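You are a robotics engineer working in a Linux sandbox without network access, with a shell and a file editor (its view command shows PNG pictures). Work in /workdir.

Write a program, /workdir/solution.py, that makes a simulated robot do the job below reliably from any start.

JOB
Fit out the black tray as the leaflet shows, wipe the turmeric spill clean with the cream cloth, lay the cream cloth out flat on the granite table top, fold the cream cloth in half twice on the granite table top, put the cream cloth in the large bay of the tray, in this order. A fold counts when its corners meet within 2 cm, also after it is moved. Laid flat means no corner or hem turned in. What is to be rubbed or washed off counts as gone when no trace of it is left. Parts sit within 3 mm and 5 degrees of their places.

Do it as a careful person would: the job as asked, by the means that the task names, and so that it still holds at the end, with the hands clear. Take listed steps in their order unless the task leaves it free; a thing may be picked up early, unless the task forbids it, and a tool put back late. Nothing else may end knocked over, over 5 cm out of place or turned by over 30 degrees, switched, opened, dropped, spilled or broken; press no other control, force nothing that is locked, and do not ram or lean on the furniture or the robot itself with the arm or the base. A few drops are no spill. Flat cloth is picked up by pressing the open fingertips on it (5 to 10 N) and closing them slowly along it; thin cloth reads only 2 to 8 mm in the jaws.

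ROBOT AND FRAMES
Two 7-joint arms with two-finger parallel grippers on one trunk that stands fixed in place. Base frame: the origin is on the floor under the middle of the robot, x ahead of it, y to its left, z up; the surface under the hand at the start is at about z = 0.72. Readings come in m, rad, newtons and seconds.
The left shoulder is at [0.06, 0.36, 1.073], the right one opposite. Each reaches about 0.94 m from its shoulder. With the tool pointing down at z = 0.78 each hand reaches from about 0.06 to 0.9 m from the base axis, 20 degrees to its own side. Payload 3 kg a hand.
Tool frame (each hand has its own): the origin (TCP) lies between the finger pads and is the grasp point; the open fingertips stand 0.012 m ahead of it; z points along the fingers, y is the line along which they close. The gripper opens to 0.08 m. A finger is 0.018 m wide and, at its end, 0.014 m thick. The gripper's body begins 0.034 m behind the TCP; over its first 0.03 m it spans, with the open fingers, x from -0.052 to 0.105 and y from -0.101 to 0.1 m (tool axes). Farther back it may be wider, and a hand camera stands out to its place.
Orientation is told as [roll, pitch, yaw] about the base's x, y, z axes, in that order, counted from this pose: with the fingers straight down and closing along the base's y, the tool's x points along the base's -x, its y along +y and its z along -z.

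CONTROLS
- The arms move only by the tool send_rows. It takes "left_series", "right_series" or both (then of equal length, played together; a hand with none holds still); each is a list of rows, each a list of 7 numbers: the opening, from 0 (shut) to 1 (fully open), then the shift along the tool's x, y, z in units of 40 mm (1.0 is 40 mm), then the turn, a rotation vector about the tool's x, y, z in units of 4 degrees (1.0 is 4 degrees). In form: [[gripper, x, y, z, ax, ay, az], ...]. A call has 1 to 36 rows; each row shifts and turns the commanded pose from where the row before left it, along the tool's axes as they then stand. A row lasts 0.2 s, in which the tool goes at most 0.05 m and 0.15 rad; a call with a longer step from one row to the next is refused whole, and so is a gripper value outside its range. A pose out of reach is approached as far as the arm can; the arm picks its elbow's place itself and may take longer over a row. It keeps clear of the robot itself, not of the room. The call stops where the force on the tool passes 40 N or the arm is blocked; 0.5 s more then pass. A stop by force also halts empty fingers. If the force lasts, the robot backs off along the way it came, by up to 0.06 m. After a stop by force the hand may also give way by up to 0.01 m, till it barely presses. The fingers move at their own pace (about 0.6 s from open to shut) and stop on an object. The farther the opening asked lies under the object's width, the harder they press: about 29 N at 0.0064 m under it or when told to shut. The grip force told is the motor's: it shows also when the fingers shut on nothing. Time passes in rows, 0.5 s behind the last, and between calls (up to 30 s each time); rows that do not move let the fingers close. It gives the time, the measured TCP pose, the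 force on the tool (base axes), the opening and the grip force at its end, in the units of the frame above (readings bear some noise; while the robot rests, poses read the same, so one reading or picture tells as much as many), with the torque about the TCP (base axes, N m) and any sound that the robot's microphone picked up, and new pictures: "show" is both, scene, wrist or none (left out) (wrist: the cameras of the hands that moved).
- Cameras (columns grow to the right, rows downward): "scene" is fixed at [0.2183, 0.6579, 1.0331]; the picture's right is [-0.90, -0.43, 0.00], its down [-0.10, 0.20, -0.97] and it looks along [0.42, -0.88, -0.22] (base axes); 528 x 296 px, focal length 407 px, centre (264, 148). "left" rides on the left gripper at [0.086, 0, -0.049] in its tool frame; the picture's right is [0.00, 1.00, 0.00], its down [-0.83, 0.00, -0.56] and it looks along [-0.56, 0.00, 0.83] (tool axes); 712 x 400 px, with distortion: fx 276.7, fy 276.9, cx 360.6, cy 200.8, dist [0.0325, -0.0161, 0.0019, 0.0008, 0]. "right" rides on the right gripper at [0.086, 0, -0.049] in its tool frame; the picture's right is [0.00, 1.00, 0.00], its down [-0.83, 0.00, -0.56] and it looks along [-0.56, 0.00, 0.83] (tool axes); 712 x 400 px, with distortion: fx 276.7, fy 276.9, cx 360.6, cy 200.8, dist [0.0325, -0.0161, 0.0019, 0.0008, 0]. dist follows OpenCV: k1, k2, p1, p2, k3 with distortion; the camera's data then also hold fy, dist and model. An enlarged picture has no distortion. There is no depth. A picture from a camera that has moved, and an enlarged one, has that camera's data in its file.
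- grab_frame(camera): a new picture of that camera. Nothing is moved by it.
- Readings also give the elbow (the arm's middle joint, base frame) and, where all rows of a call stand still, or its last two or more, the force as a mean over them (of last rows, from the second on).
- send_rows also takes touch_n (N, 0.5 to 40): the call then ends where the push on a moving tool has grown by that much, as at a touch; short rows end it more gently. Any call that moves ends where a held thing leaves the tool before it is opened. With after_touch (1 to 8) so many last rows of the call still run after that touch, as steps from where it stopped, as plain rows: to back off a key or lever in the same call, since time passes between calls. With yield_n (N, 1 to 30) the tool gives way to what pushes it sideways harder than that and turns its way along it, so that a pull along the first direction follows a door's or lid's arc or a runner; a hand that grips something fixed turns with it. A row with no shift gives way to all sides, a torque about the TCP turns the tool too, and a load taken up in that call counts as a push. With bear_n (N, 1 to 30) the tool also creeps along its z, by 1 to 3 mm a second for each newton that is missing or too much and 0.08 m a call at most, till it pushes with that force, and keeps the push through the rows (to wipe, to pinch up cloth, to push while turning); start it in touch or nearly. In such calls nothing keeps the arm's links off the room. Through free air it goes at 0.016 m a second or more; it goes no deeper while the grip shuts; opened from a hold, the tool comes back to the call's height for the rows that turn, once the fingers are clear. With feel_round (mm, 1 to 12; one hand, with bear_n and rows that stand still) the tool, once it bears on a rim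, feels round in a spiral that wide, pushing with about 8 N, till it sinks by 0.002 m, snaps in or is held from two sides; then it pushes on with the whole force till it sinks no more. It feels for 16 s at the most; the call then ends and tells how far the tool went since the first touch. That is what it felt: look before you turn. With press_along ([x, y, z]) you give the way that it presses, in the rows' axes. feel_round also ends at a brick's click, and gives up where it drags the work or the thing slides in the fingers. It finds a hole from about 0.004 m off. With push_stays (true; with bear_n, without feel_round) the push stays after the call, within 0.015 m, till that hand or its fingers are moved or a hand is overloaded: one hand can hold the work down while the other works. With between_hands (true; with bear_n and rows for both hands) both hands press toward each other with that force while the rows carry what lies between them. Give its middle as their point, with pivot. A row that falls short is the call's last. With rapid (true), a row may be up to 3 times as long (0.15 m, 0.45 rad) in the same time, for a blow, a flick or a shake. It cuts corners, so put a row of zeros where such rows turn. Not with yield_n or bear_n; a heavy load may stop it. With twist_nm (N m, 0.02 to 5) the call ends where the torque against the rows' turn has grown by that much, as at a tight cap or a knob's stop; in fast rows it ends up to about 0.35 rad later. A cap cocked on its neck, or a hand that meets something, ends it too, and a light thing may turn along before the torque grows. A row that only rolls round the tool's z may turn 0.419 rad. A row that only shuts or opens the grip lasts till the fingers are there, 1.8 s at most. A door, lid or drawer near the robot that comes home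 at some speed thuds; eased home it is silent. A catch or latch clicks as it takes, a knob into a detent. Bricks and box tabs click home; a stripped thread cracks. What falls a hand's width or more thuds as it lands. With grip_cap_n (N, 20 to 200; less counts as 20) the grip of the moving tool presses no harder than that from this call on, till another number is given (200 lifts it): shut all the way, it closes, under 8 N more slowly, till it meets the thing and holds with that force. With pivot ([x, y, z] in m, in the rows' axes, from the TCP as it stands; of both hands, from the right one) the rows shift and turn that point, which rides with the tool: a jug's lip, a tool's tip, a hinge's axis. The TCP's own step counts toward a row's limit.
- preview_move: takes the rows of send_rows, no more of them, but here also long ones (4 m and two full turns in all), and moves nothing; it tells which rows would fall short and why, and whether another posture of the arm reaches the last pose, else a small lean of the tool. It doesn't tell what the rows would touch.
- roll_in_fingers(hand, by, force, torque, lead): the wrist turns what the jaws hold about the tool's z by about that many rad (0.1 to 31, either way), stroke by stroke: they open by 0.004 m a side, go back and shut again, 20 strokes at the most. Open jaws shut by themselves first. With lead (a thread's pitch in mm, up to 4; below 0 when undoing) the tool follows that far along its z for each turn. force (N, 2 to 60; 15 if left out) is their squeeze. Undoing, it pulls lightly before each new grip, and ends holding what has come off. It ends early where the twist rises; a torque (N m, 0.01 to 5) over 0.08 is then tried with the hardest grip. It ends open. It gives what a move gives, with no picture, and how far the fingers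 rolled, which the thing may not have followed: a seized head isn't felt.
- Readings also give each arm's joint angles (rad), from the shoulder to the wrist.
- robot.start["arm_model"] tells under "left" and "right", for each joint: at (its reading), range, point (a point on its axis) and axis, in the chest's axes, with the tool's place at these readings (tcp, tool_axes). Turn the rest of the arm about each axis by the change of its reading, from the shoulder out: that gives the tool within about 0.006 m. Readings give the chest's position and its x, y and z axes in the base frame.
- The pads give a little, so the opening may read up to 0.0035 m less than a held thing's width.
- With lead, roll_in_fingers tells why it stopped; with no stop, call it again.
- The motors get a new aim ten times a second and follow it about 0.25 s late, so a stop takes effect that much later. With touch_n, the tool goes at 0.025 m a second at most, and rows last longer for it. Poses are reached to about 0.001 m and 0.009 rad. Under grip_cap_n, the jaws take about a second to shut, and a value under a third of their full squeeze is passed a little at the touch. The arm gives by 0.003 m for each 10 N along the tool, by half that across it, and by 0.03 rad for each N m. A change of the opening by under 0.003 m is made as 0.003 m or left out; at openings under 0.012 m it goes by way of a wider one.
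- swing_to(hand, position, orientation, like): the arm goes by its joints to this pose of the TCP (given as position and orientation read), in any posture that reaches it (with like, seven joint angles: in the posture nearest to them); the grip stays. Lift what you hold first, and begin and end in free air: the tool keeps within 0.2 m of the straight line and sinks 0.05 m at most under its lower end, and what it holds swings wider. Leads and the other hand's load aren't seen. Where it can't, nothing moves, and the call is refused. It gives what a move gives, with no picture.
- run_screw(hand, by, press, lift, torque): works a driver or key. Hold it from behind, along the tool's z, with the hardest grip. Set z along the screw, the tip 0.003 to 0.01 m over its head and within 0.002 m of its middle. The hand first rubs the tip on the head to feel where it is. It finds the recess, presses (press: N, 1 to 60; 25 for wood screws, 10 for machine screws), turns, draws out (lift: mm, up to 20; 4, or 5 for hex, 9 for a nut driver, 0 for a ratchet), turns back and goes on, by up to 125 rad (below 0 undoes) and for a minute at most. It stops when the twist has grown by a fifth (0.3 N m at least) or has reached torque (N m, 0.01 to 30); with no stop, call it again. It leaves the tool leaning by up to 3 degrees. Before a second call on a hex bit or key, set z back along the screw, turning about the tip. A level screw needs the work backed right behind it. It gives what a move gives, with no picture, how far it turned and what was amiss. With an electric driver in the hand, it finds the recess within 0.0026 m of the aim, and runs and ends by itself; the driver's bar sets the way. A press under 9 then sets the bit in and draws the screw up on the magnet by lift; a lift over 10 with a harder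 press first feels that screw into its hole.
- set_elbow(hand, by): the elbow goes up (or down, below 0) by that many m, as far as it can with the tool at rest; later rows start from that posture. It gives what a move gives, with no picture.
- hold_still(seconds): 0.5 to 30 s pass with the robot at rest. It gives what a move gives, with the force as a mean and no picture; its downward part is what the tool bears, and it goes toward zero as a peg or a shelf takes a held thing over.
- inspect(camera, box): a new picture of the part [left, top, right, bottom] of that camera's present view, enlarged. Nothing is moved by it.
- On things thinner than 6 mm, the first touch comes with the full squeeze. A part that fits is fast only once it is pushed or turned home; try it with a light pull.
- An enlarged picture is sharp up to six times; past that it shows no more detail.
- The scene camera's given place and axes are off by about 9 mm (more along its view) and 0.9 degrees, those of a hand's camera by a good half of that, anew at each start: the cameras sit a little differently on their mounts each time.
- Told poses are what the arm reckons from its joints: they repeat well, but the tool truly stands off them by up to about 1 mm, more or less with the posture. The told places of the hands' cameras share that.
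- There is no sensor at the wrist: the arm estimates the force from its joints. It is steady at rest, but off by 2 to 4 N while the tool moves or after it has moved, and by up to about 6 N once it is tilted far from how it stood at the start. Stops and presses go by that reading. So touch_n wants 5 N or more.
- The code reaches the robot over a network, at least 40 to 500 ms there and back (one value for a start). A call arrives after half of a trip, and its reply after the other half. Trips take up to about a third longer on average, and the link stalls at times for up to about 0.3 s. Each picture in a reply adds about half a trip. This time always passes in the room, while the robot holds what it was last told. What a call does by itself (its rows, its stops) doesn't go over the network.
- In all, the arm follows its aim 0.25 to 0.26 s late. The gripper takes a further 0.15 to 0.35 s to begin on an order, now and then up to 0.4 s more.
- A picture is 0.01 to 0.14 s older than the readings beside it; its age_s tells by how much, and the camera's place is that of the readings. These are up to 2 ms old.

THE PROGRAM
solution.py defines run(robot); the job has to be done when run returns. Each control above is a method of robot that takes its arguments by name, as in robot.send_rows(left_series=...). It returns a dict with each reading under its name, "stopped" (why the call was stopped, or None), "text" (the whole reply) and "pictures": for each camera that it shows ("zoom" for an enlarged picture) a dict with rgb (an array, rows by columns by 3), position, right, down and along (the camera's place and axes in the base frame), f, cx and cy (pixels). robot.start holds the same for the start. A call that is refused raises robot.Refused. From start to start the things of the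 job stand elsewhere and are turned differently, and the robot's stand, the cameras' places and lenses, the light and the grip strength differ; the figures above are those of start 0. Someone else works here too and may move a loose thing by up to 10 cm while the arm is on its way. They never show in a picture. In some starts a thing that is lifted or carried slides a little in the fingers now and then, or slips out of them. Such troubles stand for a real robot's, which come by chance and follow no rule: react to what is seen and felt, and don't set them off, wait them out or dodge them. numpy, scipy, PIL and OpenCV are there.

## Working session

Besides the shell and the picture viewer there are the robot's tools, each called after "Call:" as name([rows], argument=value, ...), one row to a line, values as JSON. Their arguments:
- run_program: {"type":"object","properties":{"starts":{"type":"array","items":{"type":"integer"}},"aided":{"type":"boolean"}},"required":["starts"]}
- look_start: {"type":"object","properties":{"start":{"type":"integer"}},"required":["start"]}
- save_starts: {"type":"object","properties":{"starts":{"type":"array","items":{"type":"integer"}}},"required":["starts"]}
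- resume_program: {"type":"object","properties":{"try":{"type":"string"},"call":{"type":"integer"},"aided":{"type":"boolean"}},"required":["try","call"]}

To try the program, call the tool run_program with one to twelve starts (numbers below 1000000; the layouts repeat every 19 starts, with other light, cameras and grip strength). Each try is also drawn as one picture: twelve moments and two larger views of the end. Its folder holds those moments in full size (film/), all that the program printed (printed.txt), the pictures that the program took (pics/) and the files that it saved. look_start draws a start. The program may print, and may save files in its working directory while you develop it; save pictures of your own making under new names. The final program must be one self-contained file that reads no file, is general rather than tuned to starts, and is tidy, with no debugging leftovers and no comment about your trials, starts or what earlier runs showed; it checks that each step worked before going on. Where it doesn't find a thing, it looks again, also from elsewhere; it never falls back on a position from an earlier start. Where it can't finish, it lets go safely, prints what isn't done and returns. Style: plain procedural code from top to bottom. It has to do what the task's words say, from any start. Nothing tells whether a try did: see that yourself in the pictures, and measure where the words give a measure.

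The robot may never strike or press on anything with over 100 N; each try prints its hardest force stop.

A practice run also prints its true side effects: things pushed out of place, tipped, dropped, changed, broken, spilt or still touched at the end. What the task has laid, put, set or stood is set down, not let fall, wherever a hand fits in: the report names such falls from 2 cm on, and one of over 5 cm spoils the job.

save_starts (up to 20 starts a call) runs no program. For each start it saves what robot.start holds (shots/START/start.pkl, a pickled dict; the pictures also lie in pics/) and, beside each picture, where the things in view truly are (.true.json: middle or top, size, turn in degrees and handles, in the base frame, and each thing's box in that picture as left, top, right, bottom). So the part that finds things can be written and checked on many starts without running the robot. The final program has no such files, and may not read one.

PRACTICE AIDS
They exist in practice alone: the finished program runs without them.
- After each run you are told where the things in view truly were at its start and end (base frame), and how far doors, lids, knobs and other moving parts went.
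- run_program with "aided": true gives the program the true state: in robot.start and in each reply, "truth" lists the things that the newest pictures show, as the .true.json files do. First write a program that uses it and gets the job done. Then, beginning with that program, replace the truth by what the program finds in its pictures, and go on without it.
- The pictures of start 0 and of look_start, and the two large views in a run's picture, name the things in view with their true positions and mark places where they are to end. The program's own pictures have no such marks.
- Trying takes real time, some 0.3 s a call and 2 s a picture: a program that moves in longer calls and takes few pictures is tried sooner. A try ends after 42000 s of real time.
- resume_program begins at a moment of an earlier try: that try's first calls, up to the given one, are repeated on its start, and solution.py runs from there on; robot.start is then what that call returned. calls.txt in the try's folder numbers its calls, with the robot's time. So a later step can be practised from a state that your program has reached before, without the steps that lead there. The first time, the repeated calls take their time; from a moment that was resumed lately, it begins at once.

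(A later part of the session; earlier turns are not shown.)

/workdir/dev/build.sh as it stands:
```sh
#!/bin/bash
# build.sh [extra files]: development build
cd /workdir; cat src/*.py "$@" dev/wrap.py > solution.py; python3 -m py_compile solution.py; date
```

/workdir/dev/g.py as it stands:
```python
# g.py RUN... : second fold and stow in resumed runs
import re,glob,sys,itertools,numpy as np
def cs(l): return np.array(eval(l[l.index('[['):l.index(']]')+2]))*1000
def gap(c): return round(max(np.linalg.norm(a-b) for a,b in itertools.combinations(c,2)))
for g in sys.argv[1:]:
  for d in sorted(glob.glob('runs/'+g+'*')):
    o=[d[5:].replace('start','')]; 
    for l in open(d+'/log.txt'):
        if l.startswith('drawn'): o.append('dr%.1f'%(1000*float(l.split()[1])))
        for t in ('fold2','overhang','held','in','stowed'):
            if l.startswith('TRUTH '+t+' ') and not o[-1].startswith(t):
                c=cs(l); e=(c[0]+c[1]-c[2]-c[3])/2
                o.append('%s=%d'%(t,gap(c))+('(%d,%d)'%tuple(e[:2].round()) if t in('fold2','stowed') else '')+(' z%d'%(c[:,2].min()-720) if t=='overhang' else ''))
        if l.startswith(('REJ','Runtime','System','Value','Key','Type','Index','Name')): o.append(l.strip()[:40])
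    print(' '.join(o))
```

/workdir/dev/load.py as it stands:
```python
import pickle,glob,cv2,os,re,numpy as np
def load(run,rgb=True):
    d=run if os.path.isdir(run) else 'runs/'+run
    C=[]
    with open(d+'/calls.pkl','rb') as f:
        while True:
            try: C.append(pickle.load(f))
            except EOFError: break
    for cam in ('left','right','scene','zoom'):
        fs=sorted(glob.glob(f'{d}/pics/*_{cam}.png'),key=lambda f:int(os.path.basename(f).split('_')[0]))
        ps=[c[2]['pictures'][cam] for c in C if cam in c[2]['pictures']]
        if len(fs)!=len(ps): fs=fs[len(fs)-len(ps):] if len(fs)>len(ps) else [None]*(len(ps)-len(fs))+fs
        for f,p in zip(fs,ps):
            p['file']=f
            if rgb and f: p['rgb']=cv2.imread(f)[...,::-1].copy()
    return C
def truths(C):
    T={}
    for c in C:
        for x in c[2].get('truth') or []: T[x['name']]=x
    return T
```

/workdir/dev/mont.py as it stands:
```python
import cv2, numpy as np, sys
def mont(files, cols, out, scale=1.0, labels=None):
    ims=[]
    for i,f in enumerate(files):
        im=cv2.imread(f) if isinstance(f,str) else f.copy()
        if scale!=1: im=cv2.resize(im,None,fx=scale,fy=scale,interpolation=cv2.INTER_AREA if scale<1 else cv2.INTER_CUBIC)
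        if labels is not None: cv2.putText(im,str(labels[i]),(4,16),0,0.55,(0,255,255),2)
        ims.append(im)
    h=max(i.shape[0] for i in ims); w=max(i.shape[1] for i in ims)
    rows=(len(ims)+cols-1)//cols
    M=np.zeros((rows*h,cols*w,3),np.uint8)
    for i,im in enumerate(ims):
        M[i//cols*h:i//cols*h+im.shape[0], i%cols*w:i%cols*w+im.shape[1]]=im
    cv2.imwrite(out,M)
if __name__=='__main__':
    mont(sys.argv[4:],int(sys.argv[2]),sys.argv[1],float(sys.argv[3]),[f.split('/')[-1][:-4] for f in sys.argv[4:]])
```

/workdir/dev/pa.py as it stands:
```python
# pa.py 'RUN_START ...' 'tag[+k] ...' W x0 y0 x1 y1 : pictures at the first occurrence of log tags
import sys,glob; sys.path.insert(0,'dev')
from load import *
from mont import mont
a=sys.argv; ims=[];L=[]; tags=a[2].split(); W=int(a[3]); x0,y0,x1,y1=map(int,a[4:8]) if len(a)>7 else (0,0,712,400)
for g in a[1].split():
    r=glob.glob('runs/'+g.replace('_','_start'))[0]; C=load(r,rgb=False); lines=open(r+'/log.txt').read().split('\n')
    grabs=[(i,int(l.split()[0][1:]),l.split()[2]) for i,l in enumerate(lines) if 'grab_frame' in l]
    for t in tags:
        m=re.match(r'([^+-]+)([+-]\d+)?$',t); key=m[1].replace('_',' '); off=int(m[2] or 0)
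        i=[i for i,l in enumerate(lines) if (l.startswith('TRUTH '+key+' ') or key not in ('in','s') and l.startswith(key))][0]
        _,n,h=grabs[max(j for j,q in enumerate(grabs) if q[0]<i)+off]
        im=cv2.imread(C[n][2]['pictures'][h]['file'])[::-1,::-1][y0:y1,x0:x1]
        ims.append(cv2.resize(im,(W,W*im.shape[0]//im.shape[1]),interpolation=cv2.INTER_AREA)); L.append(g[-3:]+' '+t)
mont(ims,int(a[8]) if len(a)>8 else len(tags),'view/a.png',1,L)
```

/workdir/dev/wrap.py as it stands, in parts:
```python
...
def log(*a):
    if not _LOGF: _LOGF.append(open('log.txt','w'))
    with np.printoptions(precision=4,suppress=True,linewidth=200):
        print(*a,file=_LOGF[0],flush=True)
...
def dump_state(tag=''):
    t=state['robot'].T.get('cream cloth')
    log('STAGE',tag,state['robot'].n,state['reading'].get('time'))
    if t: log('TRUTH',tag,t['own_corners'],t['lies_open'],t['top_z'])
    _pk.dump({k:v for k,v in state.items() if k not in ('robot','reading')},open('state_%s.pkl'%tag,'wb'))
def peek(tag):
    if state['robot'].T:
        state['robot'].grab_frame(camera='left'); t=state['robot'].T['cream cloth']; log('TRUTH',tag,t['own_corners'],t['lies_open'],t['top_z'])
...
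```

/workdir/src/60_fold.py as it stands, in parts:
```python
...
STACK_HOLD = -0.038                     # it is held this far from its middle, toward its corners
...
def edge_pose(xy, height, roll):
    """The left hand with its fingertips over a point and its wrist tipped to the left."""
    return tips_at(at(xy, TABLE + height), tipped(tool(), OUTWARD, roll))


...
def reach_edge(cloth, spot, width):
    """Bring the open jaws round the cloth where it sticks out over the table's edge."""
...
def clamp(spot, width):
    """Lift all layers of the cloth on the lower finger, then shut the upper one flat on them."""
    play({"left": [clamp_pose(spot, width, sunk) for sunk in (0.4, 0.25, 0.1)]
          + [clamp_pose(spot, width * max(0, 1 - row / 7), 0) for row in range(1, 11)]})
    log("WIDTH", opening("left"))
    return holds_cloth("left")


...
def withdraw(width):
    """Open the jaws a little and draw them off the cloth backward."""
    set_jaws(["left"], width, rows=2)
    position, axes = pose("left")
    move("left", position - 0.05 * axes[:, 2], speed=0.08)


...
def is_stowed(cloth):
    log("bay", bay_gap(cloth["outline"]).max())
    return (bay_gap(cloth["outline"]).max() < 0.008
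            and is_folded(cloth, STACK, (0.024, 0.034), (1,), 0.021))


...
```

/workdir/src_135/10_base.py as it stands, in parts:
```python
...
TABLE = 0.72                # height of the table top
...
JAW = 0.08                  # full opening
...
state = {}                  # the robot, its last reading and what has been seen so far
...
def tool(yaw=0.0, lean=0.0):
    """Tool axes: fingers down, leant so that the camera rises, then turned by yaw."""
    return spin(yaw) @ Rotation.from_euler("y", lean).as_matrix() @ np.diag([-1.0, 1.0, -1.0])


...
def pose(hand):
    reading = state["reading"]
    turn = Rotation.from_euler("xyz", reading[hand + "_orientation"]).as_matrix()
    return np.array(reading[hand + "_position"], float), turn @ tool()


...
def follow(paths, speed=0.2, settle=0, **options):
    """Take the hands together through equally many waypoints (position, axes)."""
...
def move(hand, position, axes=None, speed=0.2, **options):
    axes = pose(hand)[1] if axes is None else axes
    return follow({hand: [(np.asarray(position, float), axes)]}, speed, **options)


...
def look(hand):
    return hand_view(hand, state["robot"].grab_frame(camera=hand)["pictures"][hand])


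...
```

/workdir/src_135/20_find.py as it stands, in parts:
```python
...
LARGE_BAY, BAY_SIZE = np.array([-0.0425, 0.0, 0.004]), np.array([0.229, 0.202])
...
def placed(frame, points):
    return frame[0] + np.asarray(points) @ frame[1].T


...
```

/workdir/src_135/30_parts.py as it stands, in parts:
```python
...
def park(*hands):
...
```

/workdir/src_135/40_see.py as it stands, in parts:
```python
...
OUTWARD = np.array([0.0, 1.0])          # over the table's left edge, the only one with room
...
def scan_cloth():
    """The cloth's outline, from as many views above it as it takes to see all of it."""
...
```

Call:
run_program(starts=[552,553,554,555,556,557,558,559,560,561,562,563], aided=true)

```text
start 552: the program ran to its end; ended at 637 s after 281 calls; force stops 0; side effects: none; picture: runs/145_start552/film.png
truly, at the start (base frame, m): yellow rack middle [0.654, -0.241, 0.734], turned 118.0 degrees; white soap tub middle [0.707, 0.032, 0.742], turned -92.0 degrees; green scourer middle [0.743, -0.107, 0.73], turned -44.0 degrees; cream cloth middle [0.601, 0.231, 0.725], its own corners [[0.607, 0.264, 0.725], [0.416, 0.141, 0.724], [0.528, 0.255, 0.722], [0.79, 0.32, 0.721]], 57% lying open; turmeric spill middle [0.59, -0.1, 0.72], turned -90.0 degrees; granite table top top [0.65, -0.1, 0.72], turned -90.0 degrees; large bay of the tray top [0.602, -0.435, 0.724], turned -90.0 degrees; black tray middle [0.645, -0.435, 0.733], turned -90.0 degrees
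truly, at the end (base frame, m): yellow rack middle [0.758, -0.4, 0.738], turned 90.0 degrees; white soap tub middle [0.758, -0.5, 0.746], turned -81.0 degrees; green scourer middle [0.759, -0.4, 0.762], turned -90.0 degrees; cream cloth middle [0.603, -0.435, 0.729], its own corners [[0.523, -0.506, 0.73], [0.524, -0.505, 0.728], [0.524, -0.505, 0.726], [0.528, -0.509, 0.725]], 27% lying open; granite table top top [0.65, -0.1, 0.72], turned -90.0 degrees; large bay of the tray top [0.6, -0.436, 0.724], turned -90.0 degrees; black tray middle [0.642, -0.436, 0.733], turned -90.0 degrees
The job is done.

start 553: the program ran to its end; ended at 540 s after 297 calls; force stops 0; side effects: none; picture: runs/145_start553/film.png
truly, at the start (base frame, m): yellow rack middle [0.761, 0.063, 0.734], turned 108.0 degrees; white soap tub middle [0.686, 0.175, 0.742], turned -104.0 degrees; green scourer middle [0.632, -0.002, 0.73], turned -79.0 degrees; cream cloth middle [0.642, 0.349, 0.725], its own corners [[0.645, 0.381, 0.724], [0.47, 0.236, 0.724], [0.566, 0.363, 0.722], [0.818, 0.461, 0.721]], 57% lying open; turmeric spill middle [0.59, 0.05, 0.72], turned -90.0 degrees; granite table top top [0.65, 0.05, 0.72], turned -90.0 degrees; large bay of the tray top [0.602, -0.285, 0.724], turned -90.0 degrees; black tray middle [0.645, -0.285, 0.733], turned -90.0 degrees; leaflet middle [0.955, 0.001, 0.853], turned -92.0 degrees
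truly, at the end (base frame, m): yellow rack middle [0.759, -0.249, 0.738], turned 90.0 degrees; white soap tub middle [0.759, -0.349, 0.746], turned -45.0 degrees; green scourer middle [0.759, -0.248, 0.762], turned -90.0 degrees; cream cloth middle [0.605, -0.286, 0.729], its own corners [[0.523, -0.351, 0.73], [0.523, -0.35, 0.728], [0.521, -0.351, 0.727], [0.524, -0.357, 0.726]], 27% lying open; granite table top top [0.65, 0.05, 0.72], turned -90.0 degrees; large bay of the tray top [0.601, -0.285, 0.724], turned -90.0 degrees; black tray middle [0.643, -0.285, 0.733], turned -90.0 degrees
The job is done.

start 554: the program ran to its end; ended at 551 s after 298 calls; force stops 0; side effects: none; picture: runs/145_start554/film.png
truly, at the start (base frame, m): yellow rack middle [0.659, -0.189, 0.734], turned -89.0 degrees; white soap tub middle [0.586, -0.081, 0.742], turned 144.0 degrees; green scourer middle [0.732, -0.041, 0.73], turned -5.0 degrees; cream cloth middle [0.632, 0.263, 0.725], its own corners [[0.646, 0.295, 0.725], [0.431, 0.216, 0.724], [0.567, 0.303, 0.722], [0.837, 0.307, 0.721]], 57% lying open; turmeric spill middle [0.64, -0.05, 0.72], turned -90.0 degrees; granite table top top [0.7, -0.05, 0.72], turned -90.0 degrees; large bay of the tray top [0.652, -0.385, 0.724], turned -90.0 degrees; black tray middle [0.695, -0.385, 0.733], turned -90.0 degrees
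truly, at the end (base frame, m): yellow rack middle [0.809, -0.35, 0.738], turned -91.0 degrees; white soap tub middle [0.808, -0.451, 0.746], turned -179.0 degrees; green scourer middle [0.809, -0.35, 0.762], turned 89.0 degrees; cream cloth middle [0.653, -0.384, 0.729], its own corners [[0.575, -0.456, 0.729], [0.575, -0.454, 0.727], [0.574, -0.451, 0.727], [0.578, -0.458, 0.726]], 26% lying open; granite table top top [0.7, -0.05, 0.72], turned -90.0 degrees; large bay of the tray top [0.65, -0.386, 0.724], turned -91.0 degrees; black tray middle [0.693, -0.386, 0.733], turned -91.0 degrees
The job is done.

start 555: the program ran to its end; ended at 465 s after 271 calls; force stops 0; side effects: none; picture: runs/145_start555/film.png
truly, at the start (base frame, m): yellow rack middle [0.673, -0.198, 0.734], turned -48.0 degrees; white soap tub middle [0.771, -0.067, 0.742], turned 74.0 degrees; green scourer middle [0.572, -0.03, 0.73], turned 109.0 degrees; cream cloth middle [0.604, 0.242, 0.725], its own corners [[0.595, 0.276, 0.725], [0.472, 0.083, 0.724], [0.528, 0.234, 0.722], [0.74, 0.4, 0.721]], 56% lying open; turmeric spill middle [0.59, -0.1, 0.72], turned -90.0 degrees; granite table top top [0.65, -0.1, 0.72], turned -90.0 degrees; large bay of the tray top [0.602, -0.435, 0.724], turned -90.0 degrees; black tray middle [0.645, -0.435, 0.733], turned -90.0 degrees; leaflet middle [0.966, -0.058, 0.853], turned -92.0 degrees
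truly, at the end (base frame, m): yellow rack middle [0.76, -0.399, 0.738], turned -90.0 degrees; white soap tub middle [0.76, -0.499, 0.746], turned 90.0 degrees; green scourer middle [0.759, -0.398, 0.762], turned 91.0 degrees; cream cloth middle [0.603, -0.433, 0.729], its own corners [[0.525, -0.503, 0.729], [0.524, -0.502, 0.727], [0.521, -0.499, 0.727], [0.526, -0.506, 0.726]], 27% lying open; granite table top top [0.65, -0.1, 0.72], turned -90.0 degrees; large bay of the tray top [0.602, -0.436, 0.724], turned -90.0 degrees; black tray middle [0.644, -0.436, 0.733], turned -90.0 degrees
The job is done.

start 556: the program ran to its end; ended at 673 s after 328 calls; force stops 0; side effects: none; picture: runs/145_start556/film.png
truly, at the start (base frame, m): yellow rack middle [0.586, -0.119, 0.734], turned 1.0 degrees; white soap tub middle [0.559, 0.0, 0.742], turned -94.0 degrees; green scourer middle [0.778, -0.011, 0.73], turned -40.0 degrees; cream cloth middle [0.642, 0.249, 0.725], its own corners [[0.645, 0.281, 0.724], [0.47, 0.136, 0.724], [0.566, 0.263, 0.722], [0.818, 0.361, 0.721]], 57% lying open; turmeric spill middle [0.59, -0.05, 0.72], turned -90.0 degrees; granite table top top [0.65, -0.05, 0.72], turned -90.0 degrees; large bay of the tray top [0.602, -0.385, 0.724], turned -90.0 degrees; black tray middle [0.645, -0.385, 0.733], turned -90.0 degrees; leaflet middle [0.96, -0.007, 0.853], turned -93.0 degrees
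truly, at the end (base frame, m): yellow rack middle [0.761, -0.349, 0.738], turned 89.0 degrees; white soap tub middle [0.76, -0.45, 0.746], turned -82.0 degrees; green scourer middle [0.761, -0.35, 0.762], turned 89.0 degrees; cream cloth middle [0.606, -0.384, 0.729], its own corners [[0.525, -0.456, 0.728], [0.524, -0.451, 0.727], [0.526, -0.455, 0.726], [0.529, -0.457, 0.725]], 27% lying open; granite table top top [0.65, -0.05, 0.72], turned -90.0 degrees; large bay of the tray top [0.603, -0.385, 0.724], turned -90.0 degrees; black tray middle [0.645, -0.386, 0.733], turned -90.0 degrees
The job is done.

start 557: the program ran to its end; ended at 640 s after 292 calls; force stops 0; side effects: none; picture: runs/145_start557/film.png
truly, at the start (base frame, m): yellow rack middle [0.657, -0.221, 0.734], turned 53.0 degrees; white soap tub middle [0.827, -0.237, 0.742], turned -45.0 degrees; green scourer middle [0.822, -0.022, 0.73], turned 19.0 degrees; cream cloth middle [0.68, 0.24, 0.725], its own corners [[0.683, 0.274, 0.725], [0.503, 0.134, 0.724], [0.606, 0.258, 0.722], [0.862, 0.343, 0.721]], 57% lying open; turmeric spill middle [0.64, -0.1, 0.72], turned -90.0 degrees; granite table top top [0.7, -0.1, 0.72], turned -90.0 degrees; large bay of the tray top [0.653, -0.435, 0.724], turned -90.0 degrees; black tray middle [0.695, -0.435, 0.733], turned -90.0 degrees
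truly, at the end (base frame, m): yellow rack middle [0.811, -0.399, 0.738], turned 90.0 degrees; white soap tub middle [0.812, -0.5, 0.746], turned -15.0 degrees; green scourer middle [0.812, -0.398, 0.762], turned -91.0 degrees; cream cloth middle [0.657, -0.439, 0.729], its own corners [[0.578, -0.506, 0.73], [0.577, -0.508, 0.728], [0.573, -0.505, 0.727], [0.577, -0.512, 0.726]], 27% lying open; granite table top top [0.7, -0.1, 0.72], turned -90.0 degrees; large bay of the tray top [0.653, -0.435, 0.724], turned -90.0 degrees; black tray middle [0.695, -0.435, 0.733], turned -90.0 degrees
The job is done.

start 558: the program ran to its end; ended at 1802 s after 932 calls; force stops 24, the hardest at 40 N; side effects: none; picture: runs/145_start558/film.png
truly, at the start (base frame, m): yellow rack middle [0.624, -0.198, 0.734], turned 25.0 degrees; white soap tub middle [0.537, -0.059, 0.742], turned -44.0 degrees; green scourer middle [0.724, -0.085, 0.73], turned -25.0 degrees; cream cloth middle [0.584, 0.253, 0.725], its own corners [[0.577, 0.286, 0.725], [0.443, 0.102, 0.724], [0.507, 0.249, 0.722], [0.728, 0.404, 0.721]], 57% lying open; turmeric spill middle [0.59, -0.05, 0.72], turned -90.0 degrees; granite table top top [0.65, -0.05, 0.72], turned -90.0 degrees; large bay of the tray top [0.602, -0.385, 0.724], turned -90.0 degrees; black tray middle [0.645, -0.385, 0.733], turned -90.0 degrees
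truly, at the end (base frame, m): yellow rack middle [0.757, -0.349, 0.738], turned 88.0 degrees; white soap tub middle [0.754, -0.45, 0.746], turned -29.0 degrees; green scourer middle [0.756, -0.349, 0.762], turned -92.0 degrees; cream cloth middle [0.589, -0.378, 0.733], its own corners [[0.52, -0.46, 0.73], [0.526, -0.456, 0.728], [0.521, -0.453, 0.727], [0.522, -0.453, 0.726]], 21% lying open; granite table top top [0.65, -0.05, 0.72], turned -90.0 degrees; large bay of the tray top [0.598, -0.381, 0.724], turned -92.0 degrees; black tray middle [0.641, -0.383, 0.733], turned -92.0 degrees; leaflet middle [0.948, -0.038, 0.853], turned -86.0 degrees
EXC SystemError: time cap

start 559: the program ran to its end; ended at 459 s after 259 calls; force stops 0; side effects: none; picture: runs/145_start559/film.png
truly, at the start (base frame, m): yellow rack middle [0.683, -0.105, 0.734], turned -8.0 degrees; white soap tub middle [0.539, -0.117, 0.742], turned -111.0 degrees; green scourer middle [0.669, 0.026, 0.73], turned -128.0 degrees; cream cloth middle [0.625, 0.265, 0.725], its own corners [[0.62, 0.299, 0.725], [0.47, 0.128, 0.724], [0.548, 0.269, 0.722], [0.784, 0.399, 0.721]], 57% lying open; turmeric spill middle [0.59, -0.05, 0.72], turned -90.0 degrees; granite table top top [0.65, -0.05, 0.72], turned -90.0 degrees; large bay of the tray top [0.602, -0.385, 0.724], turned -90.0 degrees; black tray middle [0.645, -0.385, 0.733], turned -90.0 degrees
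truly, at the end (base frame, m): yellow rack middle [0.763, -0.348, 0.738], turned 90.0 degrees; white soap tub middle [0.763, -0.449, 0.746], turned -96.0 degrees; green scourer middle [0.764, -0.348, 0.762], turned -90.0 degrees; cream cloth middle [0.606, -0.383, 0.729], its own corners [[0.521, -0.454, 0.728], [0.526, -0.455, 0.727], [0.533, -0.452, 0.726], [0.536, -0.46, 0.725]], 27% lying open; granite table top top [0.65, -0.05, 0.72], turned -90.0 degrees; large bay of the tray top [0.605, -0.385, 0.724], turned -90.0 degrees; black tray middle [0.647, -0.385, 0.733], turned -90.0 degrees
The job is done.

start 560: the program ran to its end; ended at 1268 s after 644 calls; force stops 0; side effects: none; picture: runs/145_start560/film.png
truly, at the start (base frame, m): yellow rack middle [0.764, -0.051, 0.734], turned -150.0 degrees; white soap tub middle [0.719, 0.069, 0.742], turned -18.0 degrees; green scourer middle [0.646, -0.054, 0.73], turned 107.0 degrees; cream cloth middle [0.594, 0.333, 0.725], its own corners [[0.589, 0.366, 0.725], [0.445, 0.19, 0.724], [0.517, 0.333, 0.722], [0.747, 0.475, 0.721]], 57% lying open; turmeric spill middle [0.59, 0.0, 0.72], turned -90.0 degrees; granite table top top [0.65, 0.0, 0.72], turned -90.0 degrees; large bay of the tray top [0.603, -0.335, 0.724], turned -90.0 degrees; black tray middle [0.645, -0.335, 0.733], turned -90.0 degrees
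truly, at the end (base frame, m): yellow rack middle [0.759, -0.301, 0.738], turned -90.0 degrees; white soap tub middle [0.759, -0.401, 0.746], turned 56.0 degrees; green scourer middle [0.76, -0.3, 0.762], turned 89.0 degrees; cream cloth middle [0.602, -0.341, 0.729], its own corners [[0.52, -0.412, 0.727], [0.529, -0.409, 0.725], [0.516, -0.41, 0.729], [0.522, -0.411, 0.728]], 27% lying open; granite table top top [0.65, 0.0, 0.72], turned -90.0 degrees; large bay of the tray top [0.601, -0.336, 0.724], turned -90.0 degrees; black tray middle [0.643, -0.337, 0.733], turned -90.0 degrees
The job is done.

start 561: the program ran to its end; ended at 561 s after 281 calls; force stops 0; side effects: none; picture: runs/145_start561/film.png
truly, at the start (base frame, m): yellow rack middle [0.644, -0.092, 0.734], turned 133.0 degrees; white soap tub middle [0.616, 0.062, 0.742], turned -44.0 degrees; green scourer middle [0.769, 0.146, 0.73], turned 97.0 degrees; cream cloth middle [0.653, 0.419, 0.725], its own corners [[0.667, 0.45, 0.725], [0.451, 0.378, 0.724], [0.588, 0.46, 0.722], [0.858, 0.458, 0.721]], 57% lying open; turmeric spill middle [0.64, 0.05, 0.72], turned -90.0 degrees; granite table top top [0.7, 0.05, 0.72], turned -90.0 degrees; large bay of the tray top [0.652, -0.285, 0.724], turned -90.0 degrees; black tray middle [0.695, -0.285, 0.733], turned -90.0 degrees; leaflet middle [0.997, 0.018, 0.853], turned -86.0 degrees
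truly, at the end (base frame, m): yellow rack middle [0.809, -0.252, 0.738], turned 90.0 degrees; white soap tub middle [0.809, -0.353, 0.746], turned -29.0 degrees; green scourer middle [0.809, -0.253, 0.762], turned -90.0 degrees; cream cloth middle [0.653, -0.289, 0.729], its own corners [[0.571, -0.36, 0.728], [0.576, -0.358, 0.727], [0.573, -0.357, 0.726], [0.575, -0.36, 0.725]], 26% lying open; granite table top top [0.7, 0.05, 0.72], turned -90.0 degrees; large bay of the tray top [0.651, -0.288, 0.724], turned -90.0 degrees; black tray middle [0.694, -0.288, 0.733], turned -90.0 degrees
The job is done.

start 562: the program ran to its end; ended at 511 s after 278 calls; force stops 0; side effects: none; picture: runs/145_start562/film.png
truly, at the start (base frame, m): yellow rack middle [0.655, -0.15, 0.734], turned -13.0 degrees; white soap tub middle [0.747, 0.047, 0.742], turned -155.0 degrees; green scourer middle [0.648, 0.036, 0.73], turned 119.0 degrees; cream cloth middle [0.581, 0.282, 0.725], its own corners [[0.576, 0.316, 0.725], [0.432, 0.141, 0.724], [0.504, 0.284, 0.722], [0.736, 0.422, 0.721]], 56% lying open; turmeric spill middle [0.59, 0.0, 0.72], turned -90.0 degrees; granite table top top [0.65, 0.0, 0.72], turned -90.0 degrees; large bay of the tray top [0.602, -0.335, 0.724], turned -90.0 degrees; black tray middle [0.645, -0.335, 0.733], turned -90.0 degrees; leaflet middle [0.906, 0.059, 0.853], turned -92.0 degrees
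truly, at the end (base frame, m): yellow rack middle [0.759, -0.3, 0.738], turned 90.0 degrees; white soap tub middle [0.759, -0.401, 0.746], turned -110.0 degrees; green scourer middle [0.759, -0.3, 0.762], turned 89.0 degrees; cream cloth middle [0.601, -0.334, 0.73], its own corners [[0.522, -0.408, 0.733], [0.525, -0.409, 0.728], [0.53, -0.409, 0.726], [0.534, -0.41, 0.725]], 25% lying open; granite table top top [0.65, 0.0, 0.72], turned -90.0 degrees; large bay of the tray top [0.6, -0.336, 0.724], turned -90.0 degrees; black tray middle [0.643, -0.336, 0.733], turned -90.0 degrees
The job is done.

start 563: the program ran to its end; ended at 533 s after 295 calls; force stops 0; side effects: none; picture: runs/145_start563/film.png
truly, at the start (base frame, m): yellow rack middle [0.523, 0.012, 0.734], turned 83.0 degrees; white soap tub middle [0.745, 0.041, 0.742], turned -77.0 degrees; green scourer middle [0.618, -0.127, 0.73], turned 161.0 degrees; cream cloth middle [0.637, 0.311, 0.725], its own corners [[0.637, 0.345, 0.725], [0.47, 0.191, 0.724], [0.562, 0.322, 0.722], [0.81, 0.429, 0.721]], 57% lying open; turmeric spill middle [0.59, -0.05, 0.72], turned -90.0 degrees; granite table top top [0.65, -0.05, 0.72], turned -90.0 degrees; large bay of the tray top [0.603, -0.385, 0.724], turned -90.0 degrees; black tray middle [0.645, -0.385, 0.733], turned -90.0 degrees; leaflet middle [0.892, -0.001, 0.853], turned -91.0 degrees
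truly, at the end (base frame, m): yellow rack middle [0.762, -0.351, 0.738], turned 91.0 degrees; white soap tub middle [0.764, -0.452, 0.746], turned -45.0 degrees; green scourer middle [0.761, -0.349, 0.762], turned -89.0 degrees; cream cloth middle [0.605, -0.387, 0.729], its own corners [[0.528, -0.463, 0.732], [0.525, -0.46, 0.728], [0.529, -0.459, 0.726], [0.532, -0.461, 0.725]], 27% lying open; granite table top top [0.65, -0.05, 0.72], turned -90.0 degrees; large bay of the tray top [0.604, -0.389, 0.724], turned -90.0 degrees; black tray middle [0.647, -0.389, 0.733], turned -90.0 degrees
The job is done.
```

```bash
cd /workdir; python3 dev/sm.py 145; python3 dev/g.py 145; for d in runs/145*; do grep '^bay' $d/log.txt | cut -c5-10 | tr '\n' ' '; done
```

```text
552 | grasp4 st3 wipe2 | flat(5) q2 1.0 | L4,-2 R3,-2 =12 | f2=7 | END=8 | scr 1,0 | slip1
553 | grasp6 st3 DRAW wipe1 | flat(5) q2 1.0 | L4,-3 R2,-2 =9 | f2=6 | END=7 | scr 0,1
554 | grasp5 st3 wipe2 | flat(5) q2 1.0 | L5,-2 R3,-1 =11 | f2=8 | END=8 | scr 0,0 | slip2
555 | grasp3 st3 wipe2 | flat(5) q2 1.0 | L6,-3 R3,-2 =13 | f2=8 | END=9 | scr -1,1
556 | grasp5 st3 wipe1 | flat(8) q2 1.0 | L1,-1 R6,0 =13 | f2=5 | END=8 | scr 0,-1 | slip1
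557 | grasp4 st3 wipe2 | flat(5) q2 1.0 | L8,-2 R1,-4 =14 | f2=10 | END=8 | scr 1,1
558 | grasp5 st3 wipe1 | flat(5) q2 0.99 | L2,0 R1,-1 =11 | f2=5 | SystemError: time cap | scr -1,0 | slip2 | force24
559 | grasp3 st3 wipe1 | flat(5) q2 1.0 | L4,-6 R3,3 =14 | f2=16 | END=16 | scr 1,0
560 | grasp4 st3 wipe1 | flat(5) q2 0.98 | L56,1 R-13,3 =56 | flat(15) q3 1.0 | L5,-13 R-10,36 =38 | flat(16) q0 1.0 | L-5,1 R1,8 =14 | f2=22 | END=14 | scr 1,1 | slip2
561 | grasp4 st3 wipe1 | flat(5) q2 1.0 | L4,-1 R3,2 =10 | f2=9 | END=5 | scr 0,-1
562 | grasp4 st3 wipe1 | flat(5) q2 1.0 | L1,-1 R2,1 =10 | f2=9 | END=15 | scr 0,0
563 | grasp5 st4 wipe1 | flat(5) q2 1.0 | L5,-2 R5,-4 =12 | f2=9 | END=8 | scr -1,2
145_552 fold2=7(-2,2) overhang=10 z-13 held=12 in=35 stowed=8(-2,2)
145_553 fold2=6(0,4) overhang=7 z-7 held=10 in=23 stowed=7(0,4)
145_554 fold2=8(-4,2) overhang=10 z-10 held=22 in=37 stowed=8(-1,0)
145_555 fold2=8(-4,3) overhang=10 z-8 held=15 in=36 stowed=9(1,0)
145_556 fold2=5(-2,-1) overhang=10 z-12 held=25 in=47 stowed=8(-3,2)
145_557 fold2=10(-2,6) overhang=12 z-11 held=18 in=30 stowed=8(2,2)
145_558 fold2=5(0,0) overhang=8 z-16 held=15 in=24 SystemError: time cap
145_559 fold2=16(0,-10) overhang=18 z-8 held=21 in=17 stowed=16(-11,2)
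145_560 fold2=22(6,2) overhang=23 z-12 held=25 in=31 stowed=14(6,0)
145_561 fold2=9(-5,3) overhang=13 z-10 held=29 in=18 stowed=5(0,0)
145_562 fold2=9(-2,-4) overhang=11 z-13 held=26 in=10 stowed=15(-8,1)
145_563 fold2=9(-4,-1) overhang=13 z-11 held=17 in=33 stowed=8(-4,-2)
-0.017 -0.018 -0.012 -0.015 -0.018 -0.017 -0.018 -0.018 -0.015 -0.015 -0.018 -0.018 -0.016 -0.011 -0.014 -0.016 -0.015 -0.019 -0.018 -0.016 -0.016 -0.015 -0.017 
```

```bash
cd /workdir; n=$(grep -n '^TRUTH in' runs/145_start558/log.txt | head -1 | cut -d: -f1); sed -n "$((n-9)),$((n+50))p" runs/145_start558/log.txt | cut -c1-235 | sed 's/stops so far.*//; s/SPILL//'
```

```text
  #232 417.4 send_  L [0.5198, 0.6271, 0.7196] [-1.101, -0.005, 0.002] F[-0.5, -0.9, 1.2] w0.0797 
  #233 420.6 send_  L [0.5203, 0.6459, 0.7307] [-1.107, -0.004, -0.007] F[-1.9, -2.4, 7.2] w0.0045 
WIDTH 0.0045
  #234 grab_frame left ([[0.475, 0.66, 0.728], [0.474, 0.657, 0.737], [0.474, 0.658, 0.74], [0.478, 0.658, 0.743]], 0.25) 
TRUTH held [[0.475, 0.66, 0.728], [0.474, 0.657, 0.737], [0.474, 0.658, 0.74], [0.478, 0.658, 0.743]] 0.25 0.749
  #235 428.6 send_  L [0.5299, 0.0822, 0.8087] [0.711, 0.002, 0.009] F[0.2, -2.5, -2.3] w0.0043 
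  #236 430.8 send_  L [0.5256, -0.0438, 0.765] [0.595, 0.003, -0.005] F[1.1, -0.5, -0.7] w0.0043 
WIDTH 0.0043
  #237 grab_frame left ([[0.482, -0.044, 0.782], [0.48, -0.051, 0.775], [0.481, -0.06, 0.768], [0.484, -0.062, 0.766]], 0.18) 
TRUTH in [[0.482, -0.044, 0.782], [0.48, -0.051, 0.775], [0.481, -0.06, 0.768], [0.484, -0.062, 0.766]] 0.18 0.782
  #238 432.8 send_  L [0.5255, -0.0436, 0.7649] [0.595, 0.003, -0.005] F[1.2, -0.7, -0.7] w0.0284 
  #239 434.1 send_  L [0.5255, -0.0717, 0.8065] [0.595, 0.003, -0.005] F[0.5, -1.4, -2.0] w0.0284 
  #240 437.6 send_  L [0.3795, 0.4802, 0.9907] [0.0, -0.002, 0.002] F[0.5, -2.4, -0.6] w0.0284 R [0.5249, -0.0029, 1.0376] [-0.009, 0.302, 0.002] F[1.0, 0.8, 1.5] w0.0799 
  #241 grab_frame right ([[0.483, -0.074, 0.733], [0.485, -0.077, 0.728], [0.481, -0.074, 0.727], [0.484, -0.075, 0.725]], 0.2) 
bay -0.016063786617791495
size [  2. -70.   9. -10.]
  #242 441.5 send_  L [0.5556, 0.0035, 1.0387] [0.0, 0.302, -0.003] F[0.0, -1.2, -0.8] w0.0799 R [0.3785, -0.4398, 0.9881] [0.004, 0.002, -0.004] F[0.3, 1.7, -0.3] w0.0799 
  #243 grab_frame left ([[0.483, -0.074, 0.733], [0.485, -0.077, 0.728], [0.481, -0.074, 0.727], [0.484, -0.075, 0.725]], 0.2) 
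  #244 443.9 send_  L [0.5072, -0.0493, 0.7951] [0.004, -0.002, 0.004] F[0.6, -1.3, -0.6] w0.04 R [0.3794, -0.4398, 0.9898] [-0.003, -0.003, -0.003] F[0.3, 0.2, 0.2] w0.0799 
  #245 grab_frame left ([[0.483, -0.074, 0.733], [0.485, -0.077, 0.728], [0.481, -0.074, 0.727], [0.484, -0.075, 0.725]], 0.2) 
unmoved [475, 0]
  #246 446.9 send_  L [0.5548, 0.0039, 1.0391] [-0.007, 0.3, -0.002] F[-1.0, -0.2, -1.5] w0.0799 R [0.3804, -0.4396, 0.9898] [0.0, 0.0, 0.004] F[0.7, 1.9, 0.8] w0.0799 
  #247 grab_frame left ([[0.483, -0.074, 0.733], [0.485, -0.077, 0.728], [0.481, -0.074, 0.727], [0.484, -0.075, 0.725]], 0.2) 
  #248 449.2 send_  L [0.5059, -0.0483, 0.7953] [0.007, 0.002, 0.0] F[0.0, -1.2, -0.2] w0.04 R [0.38, -0.4401, 0.9898] [0.0, 0.0, 0.004] F[1.2, 1.7, 0.7] w0.0799 
  #249 450.6 send_  L [0.5065, -0.0491, 0.748] [-0.002, -0.003, 0.0] F[-0.6, -0.6, -0.6] w0.04 
  #250 452.4 send_ {'bear_n': 8, 'grip_cap_n': 200} L [0.5068, -0.0496, 0.741] [-0.002, -0.003, 0.0] F[-1.4, 0.0, 6.7] w0.0401 
  #251 460.2 send_ {'bear_n': 8} L [0.5081, -0.05, 0.7411] [-0.007, -0.007, 0.002] F[-1.1, -1.2, 8.1] w0.0031 
WIDTH 0.0031
  #252 461.2 send_  L [0.5066, -0.0495, 0.7522] [-0.007, -0.005, 0.002] F[-0.2, -1.0, -1.1] w0.0 stopped in row 2 (left hand): the held thing left the tool; the commanded pose is now the measured one
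  #253 462.3 hold_ {'seconds': 0.5} 
WIDTH 0.0
  #254 464.1 send_  L [0.5066, -0.0496, 0.7522] [-0.005, -0.005, 0.002] F[-0.2, -1.0, -1.1] w0.04 
  #255 465.6 send_  L [0.5064, -0.049, 0.7947] [-0.005, -0.005, 0.002] F[-0.5, -2.4, -0.3] w0.0799 
  #256 467.6 send_  L [0.5561, 0.0047, 1.0407] [-0.005, 0.295, 0.0] F[0.2, -0.2, -1.3] w0.0799 R [0.38, -0.4401, 0.9898] [0.0, 0.0, 0.004] F[0.0, 1.8, 0.5] w0.0799 
  #257 grab_frame left ([[0.483, -0.08, 0.733], [0.486, -0.078, 0.727], [0.482, -0.074, 0.727], [0.484, -0.075, 0.725]], 0.2) 
  #258 470.0 send_  L [0.5055, -0.0481, 0.7948] [0.005, 0.007, 0.0] F[-0.2, -2.2, -0.5] w0.04 R [0.3798, -0.4402, 0.9899] [0.0, 0.0, -0.005] F[-0.4, 2.3, -0.4] w0.0799 
  #259 grab_frame left ([[0.483, -0.08, 0.733], [0.486, -0.078, 0.727], [0.482, -0.074, 0.727], [0.484, -0.075, 0.725]], 0.2) 
unmoved [437, 0]
  #260 472.4 send_  L [0.5545, 0.0016, 1.0402] [-0.003, 0.293, -0.002] F[0.1, -0.8, -0.5] w0.0799 R [0.38, -0.4399, 0.9899] [0.0, 0.0, 0.003] F[0.7, 2.4, -0.5] w0.0799 
  #261 grab_frame left ([[0.483, -0.08, 0.733], [0.486, -0.078, 0.727], [0.482, -0.074, 0.727], [0.484, -0.075, 0.725]], 0.2) 
  #262 474.6 send_  L [0.5049, -0.0479, 0.7943] [0.004, 0.007, 0.0] F[0.5, -1.6, 0.5] w0.04 R [0.3797, -0.4402, 0.9899] [0.0, 0.0, -0.005] F[0.2, 1.6, -0.4] w0.0799 
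  #263 476.0 send_  L [0.507, -0.0493, 0.7482] [-0.005, 0.002, 0.0] F[0.5, -1.1, -0.4] w0.04 
  #264 477.8 send_ {'bear_n': 8, 'grip_cap_n': 200} L [0.5073, -0.0499, 0.741] [-0.004, 0.002, 0.002] F[-0.8, 0.0, 7.2] w0.0401 
  #265 479.5 send_ {'bear_n': 8} L [0.5081, -0.0496, 0.7421] [-0.004, 0.0, 0.0] F[0.0, -0.3, 2.0] w0.0223 stopped in row 3 (left hand): the held thing left the tool; the commanded pose is now the measured one
  #266 480.6 hold_ {'seconds': 0.5} 
  #267 487.2 send_ {'bear_n': 8} L [0.5086, -0.0504, 0.7409] [-0.001, 0.0, -0.002] F[-0.7, -0.8, 6.7] w0.0 
WIDTH 0.0
WIDTH 0.0
  #268 489.7 send_  L [0.5084, -0.0505, 0.7423] [0.0, 0.002, -0.002] F[-1.2, -0.4, 0.2] w0.04 
  #269 490.9 send_  L [0.5076, -0.0488, 0.7904] [-0.001, 0.0, -0.002] F[-0.6, -0.7, -0.2] w0.0799 
  #270 492.9 send_  L [0.5554, 0.0023, 1.041] [-0.003, 0.298, 0.003] F[0.6, -0.8, -1.9] w0.0799 R [0.3798, -0.44, 0.99] [0.0, 0.0, -0.005] F[0.3, 1.8, 0.1] w0.0799 
  #271 grab_frame left ([[0.483, -0.082, 0.73], [0.488, -0.078, 0.728], [0.483, -0.074, 0.727], [0.484, -0.075, 0.726]], 0.2) 
  #272 495.1 send_  L [0.5059, -0.0539, 0.7942] [0.0, 0.004, 0.0] F[0.5, -1.9, 0.7] w0.04 R [0.3798, -0.4403, 0.9898] [0.0, 0.0, 0.004] F[0.6, 1.3, -0.1] w0.0799 
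  #273 grab_frame left ([[0.483, -0.082, 0.73], [0.488, -0.078, 0.728], [0.483, -0.074, 0.727], [0.484, -0.075, 0.726]], 0.2) 
unmoved [347, 0]
  #274 496.6 send_  L [0.5059, -0.0541, 0.8802] [-0.002, 0.002, 0.0] F[1.5, -0.8, 0.2] w0.04 
  #275 500.7 send_  L [0.3812, 0.4792, 0.9914] [0.005, -0.003, -0.002] F[-1.0, -0.9, 0.6] w0.04 
  #276 504.1 send_  R [0.5989, -0.0, 0.9602] [0.0, 0.3, -0.002] F[0.7, 0.9, 0.0] w0.0799 
  #277 grab_frame right ([[0.483, -0.082, 0.73], [0.488, -0.078, 0.728], [0.483, -0.074, 0.727], [0.484, -0.075, 0.726]], 0.2) 
rim [ 0.5995 -0.0009  0.72  ] -0.73 [14. 80.] 134
```

```bash
cd /workdir; python3 dev/pa.py '145_558' 'overhang held in bay bay+1 bay+2' 420 0 0 712 400 3
```

```text
(no output)
```

View /workdir/view/a.png

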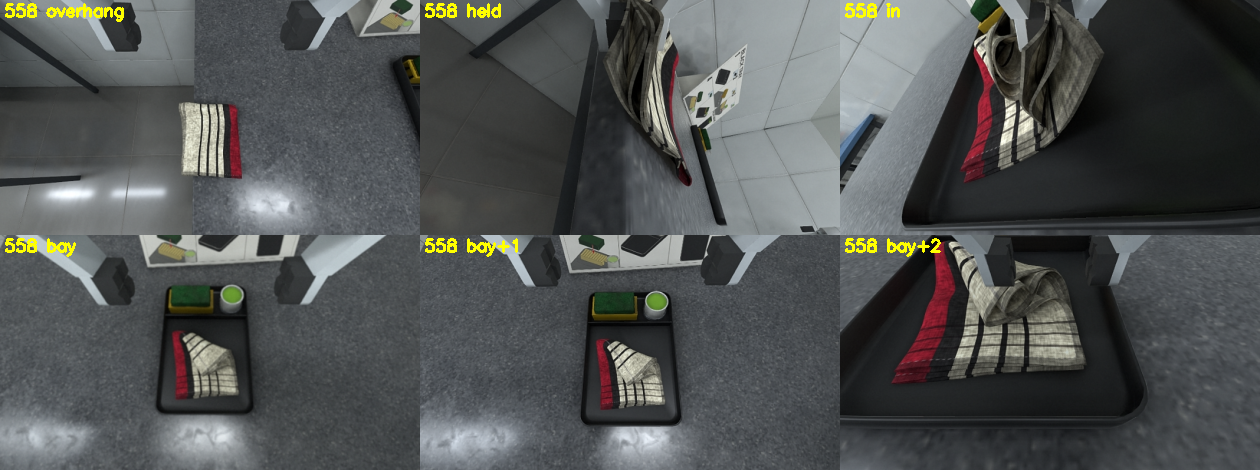

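```bash
cd /workdir; python3 dev/pa.py '145_552 145_553 145_554 145_555 145_556 145_557 145_558 145_559 145_561 145_562 145_563 141_540 141_541 141_542 141_543 141_547 141_549 141_550' 'in' 220 130 0 530 330 6
```

```text
(no output)
```

View /workdir/view/a.png

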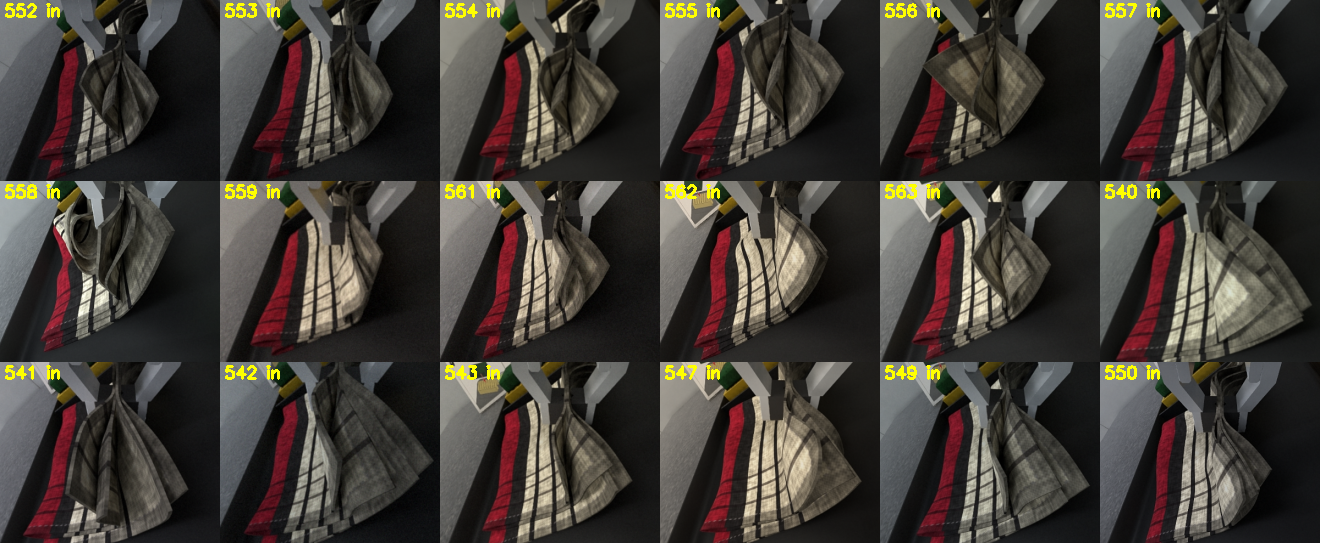

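```bash
cd /workdir; cat > /tmp/c.py <<'E'
start = np.array([state['cloth'][0]+0.0, state['spot'][1]])
cloth = scan_cloth()
start = np.array([cloth['centre'][0] + STACK_HOLD, state['spot'][1]])
reach_edge(cloth, start, JAW); clamp(start, JAW)
move('right', (0.6, 0.2, TABLE+0.2), tool(1.57, -0.45))
for y, height, roll in ((0, 0.003, 1.1), (0.003, 0.025, 0.9), (0.017, 0.05, 0.5), (0.045, 0.075, 0), (0.09, 0.1, -0.3), (0.16, 0.1, -0.33)):
    follow({'left': [edge_pose(start - (0, y), height, roll)]}, speed=0.1)
    look('right'); log('STEP')
E
python3 dev/res2.py '145_558:overhang' /tmp/c.py
```

```text
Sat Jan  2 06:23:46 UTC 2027
145_start558 call 228 t 411.5
```

Call:
resume_program(try="145_start558", call=228, aided=true)

```text
start 558: the program ran to its end; ended at 436 s after 21 calls; force stops 0; side effects: wd cloth is still touched; picture: runs/146_start558/film.png
truly, at the start (base frame, m): yellow rack middle [0.624, -0.198, 0.734], turned 25.0 degrees; white soap tub middle [0.537, -0.059, 0.742], turned -44.0 degrees; green scourer middle [0.724, -0.085, 0.73], turned -25.0 degrees; cream cloth middle [0.584, 0.253, 0.725], its own corners [[0.577, 0.286, 0.725], [0.443, 0.102, 0.724], [0.507, 0.249, 0.722], [0.728, 0.404, 0.721]], 57% lying open; turmeric spill middle [0.59, -0.05, 0.72], turned -90.0 degrees; granite table top top [0.65, -0.05, 0.72], turned -90.0 degrees; large bay of the tray top [0.602, -0.385, 0.724], turned -90.0 degrees; black tray middle [0.645, -0.385, 0.733], turned -90.0 degrees
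truly, at the end (base frame, m): yellow rack middle [0.716, 0.035, 0.738], turned 90.0 degrees; white soap tub middle [0.716, -0.065, 0.746], turned -27.0 degrees; green scourer middle [0.716, 0.035, 0.762], turned -90.0 degrees; cream cloth middle [0.547, 0.496, 0.779], its own corners [[0.477, 0.474, 0.848], [0.475, 0.466, 0.845], [0.479, 0.448, 0.838], [0.489, 0.439, 0.836]], 12% lying open; large bay of the tray top [0.558, -0.001, 0.724], turned -90.0 degrees; black tray middle [0.601, -0.001, 0.733], turned -90.0 degrees; leaflet middle [0.948, -0.038, 0.853], turned -86.0 degrees
```

```bash
cd /workdir; python3 dev/pa.py '146_558' 'STEP STEP+1 STEP+2 STEP+3 STEP+4 STEP+5' 420 206 60 506 300 3
```

```text
(no output)
```

View /workdir/view/a.png

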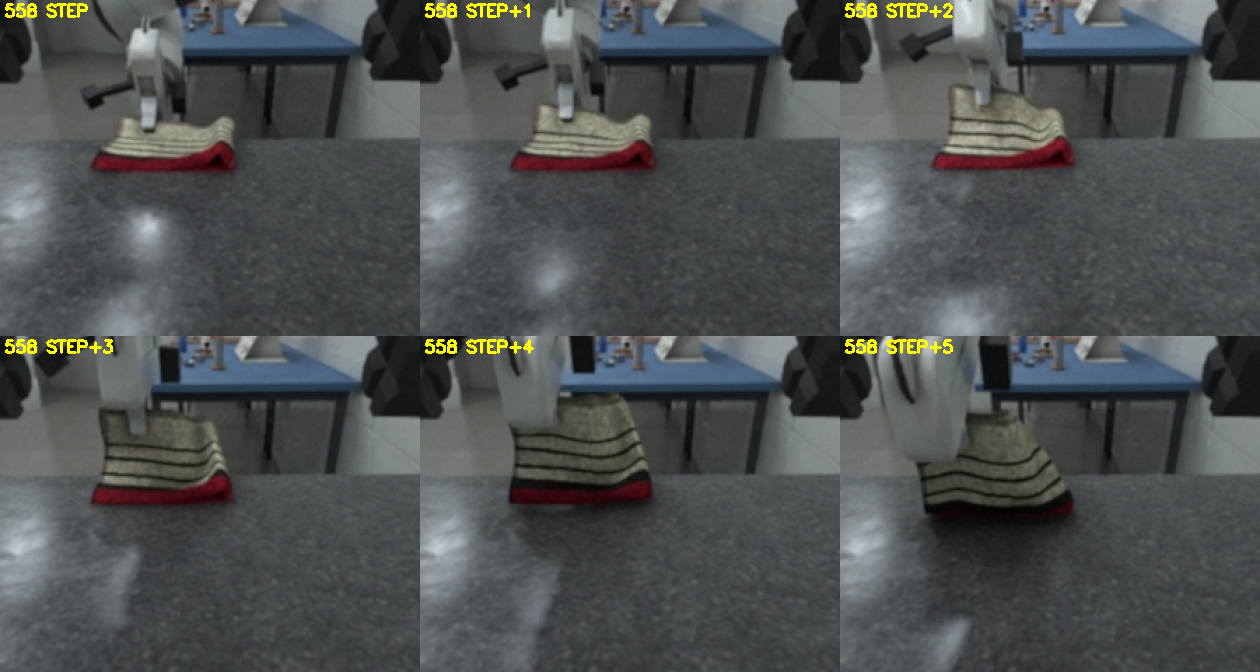

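```bash
cd /workdir; cat > /tmp/c.py <<'E'
cloth = scan_cloth()
start = np.array([cloth['centre'][0] + STACK_HOLD, state['spot'][1]])
reach_edge(cloth, start, JAW); clamp(start, JAW)
move('right', (0.6, 0.2, TABLE+0.2), tool(1.57, -0.45))
for y, height, roll in ((0.003, 0.025, 0.9), (0.017, 0.05, 0.5), (0.045, 0.066, 0), (0.09, 0.072, -0.45), (0.14, 0.072, -0.7), (0.19, 0.072, -0.7)):
    follow({'left': [edge_pose(start - (0, y), height, roll)]}, speed=0.1)
    look('right'); log('STEP')
park('right')
tray, lane = state["tray"], LARGE_BAY[0] + STACK_HOLD + 0.008
follow({'left':[edge_pose(placed(tray, (lane, y, 0)), height, roll) for y, height, roll in ((0.17, 0.075, -0.7), (0.09, 0.075, -0.7), (0.005, 0.058, -0.7), (-0.036, 0.035, -0.6))]}, speed=0.1)
peek('in'); state["cloth"] = pose("left")[0][:2] + 0.04 * OUTWARD
withdraw(0.028); log(is_stowed(scan_cloth())); dump_state('stowed')
E
python3 dev/res2.py '145_558:overhang' /tmp/c.py
```

```text
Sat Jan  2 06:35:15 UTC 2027
145_start558 call 228 t 411.5
```

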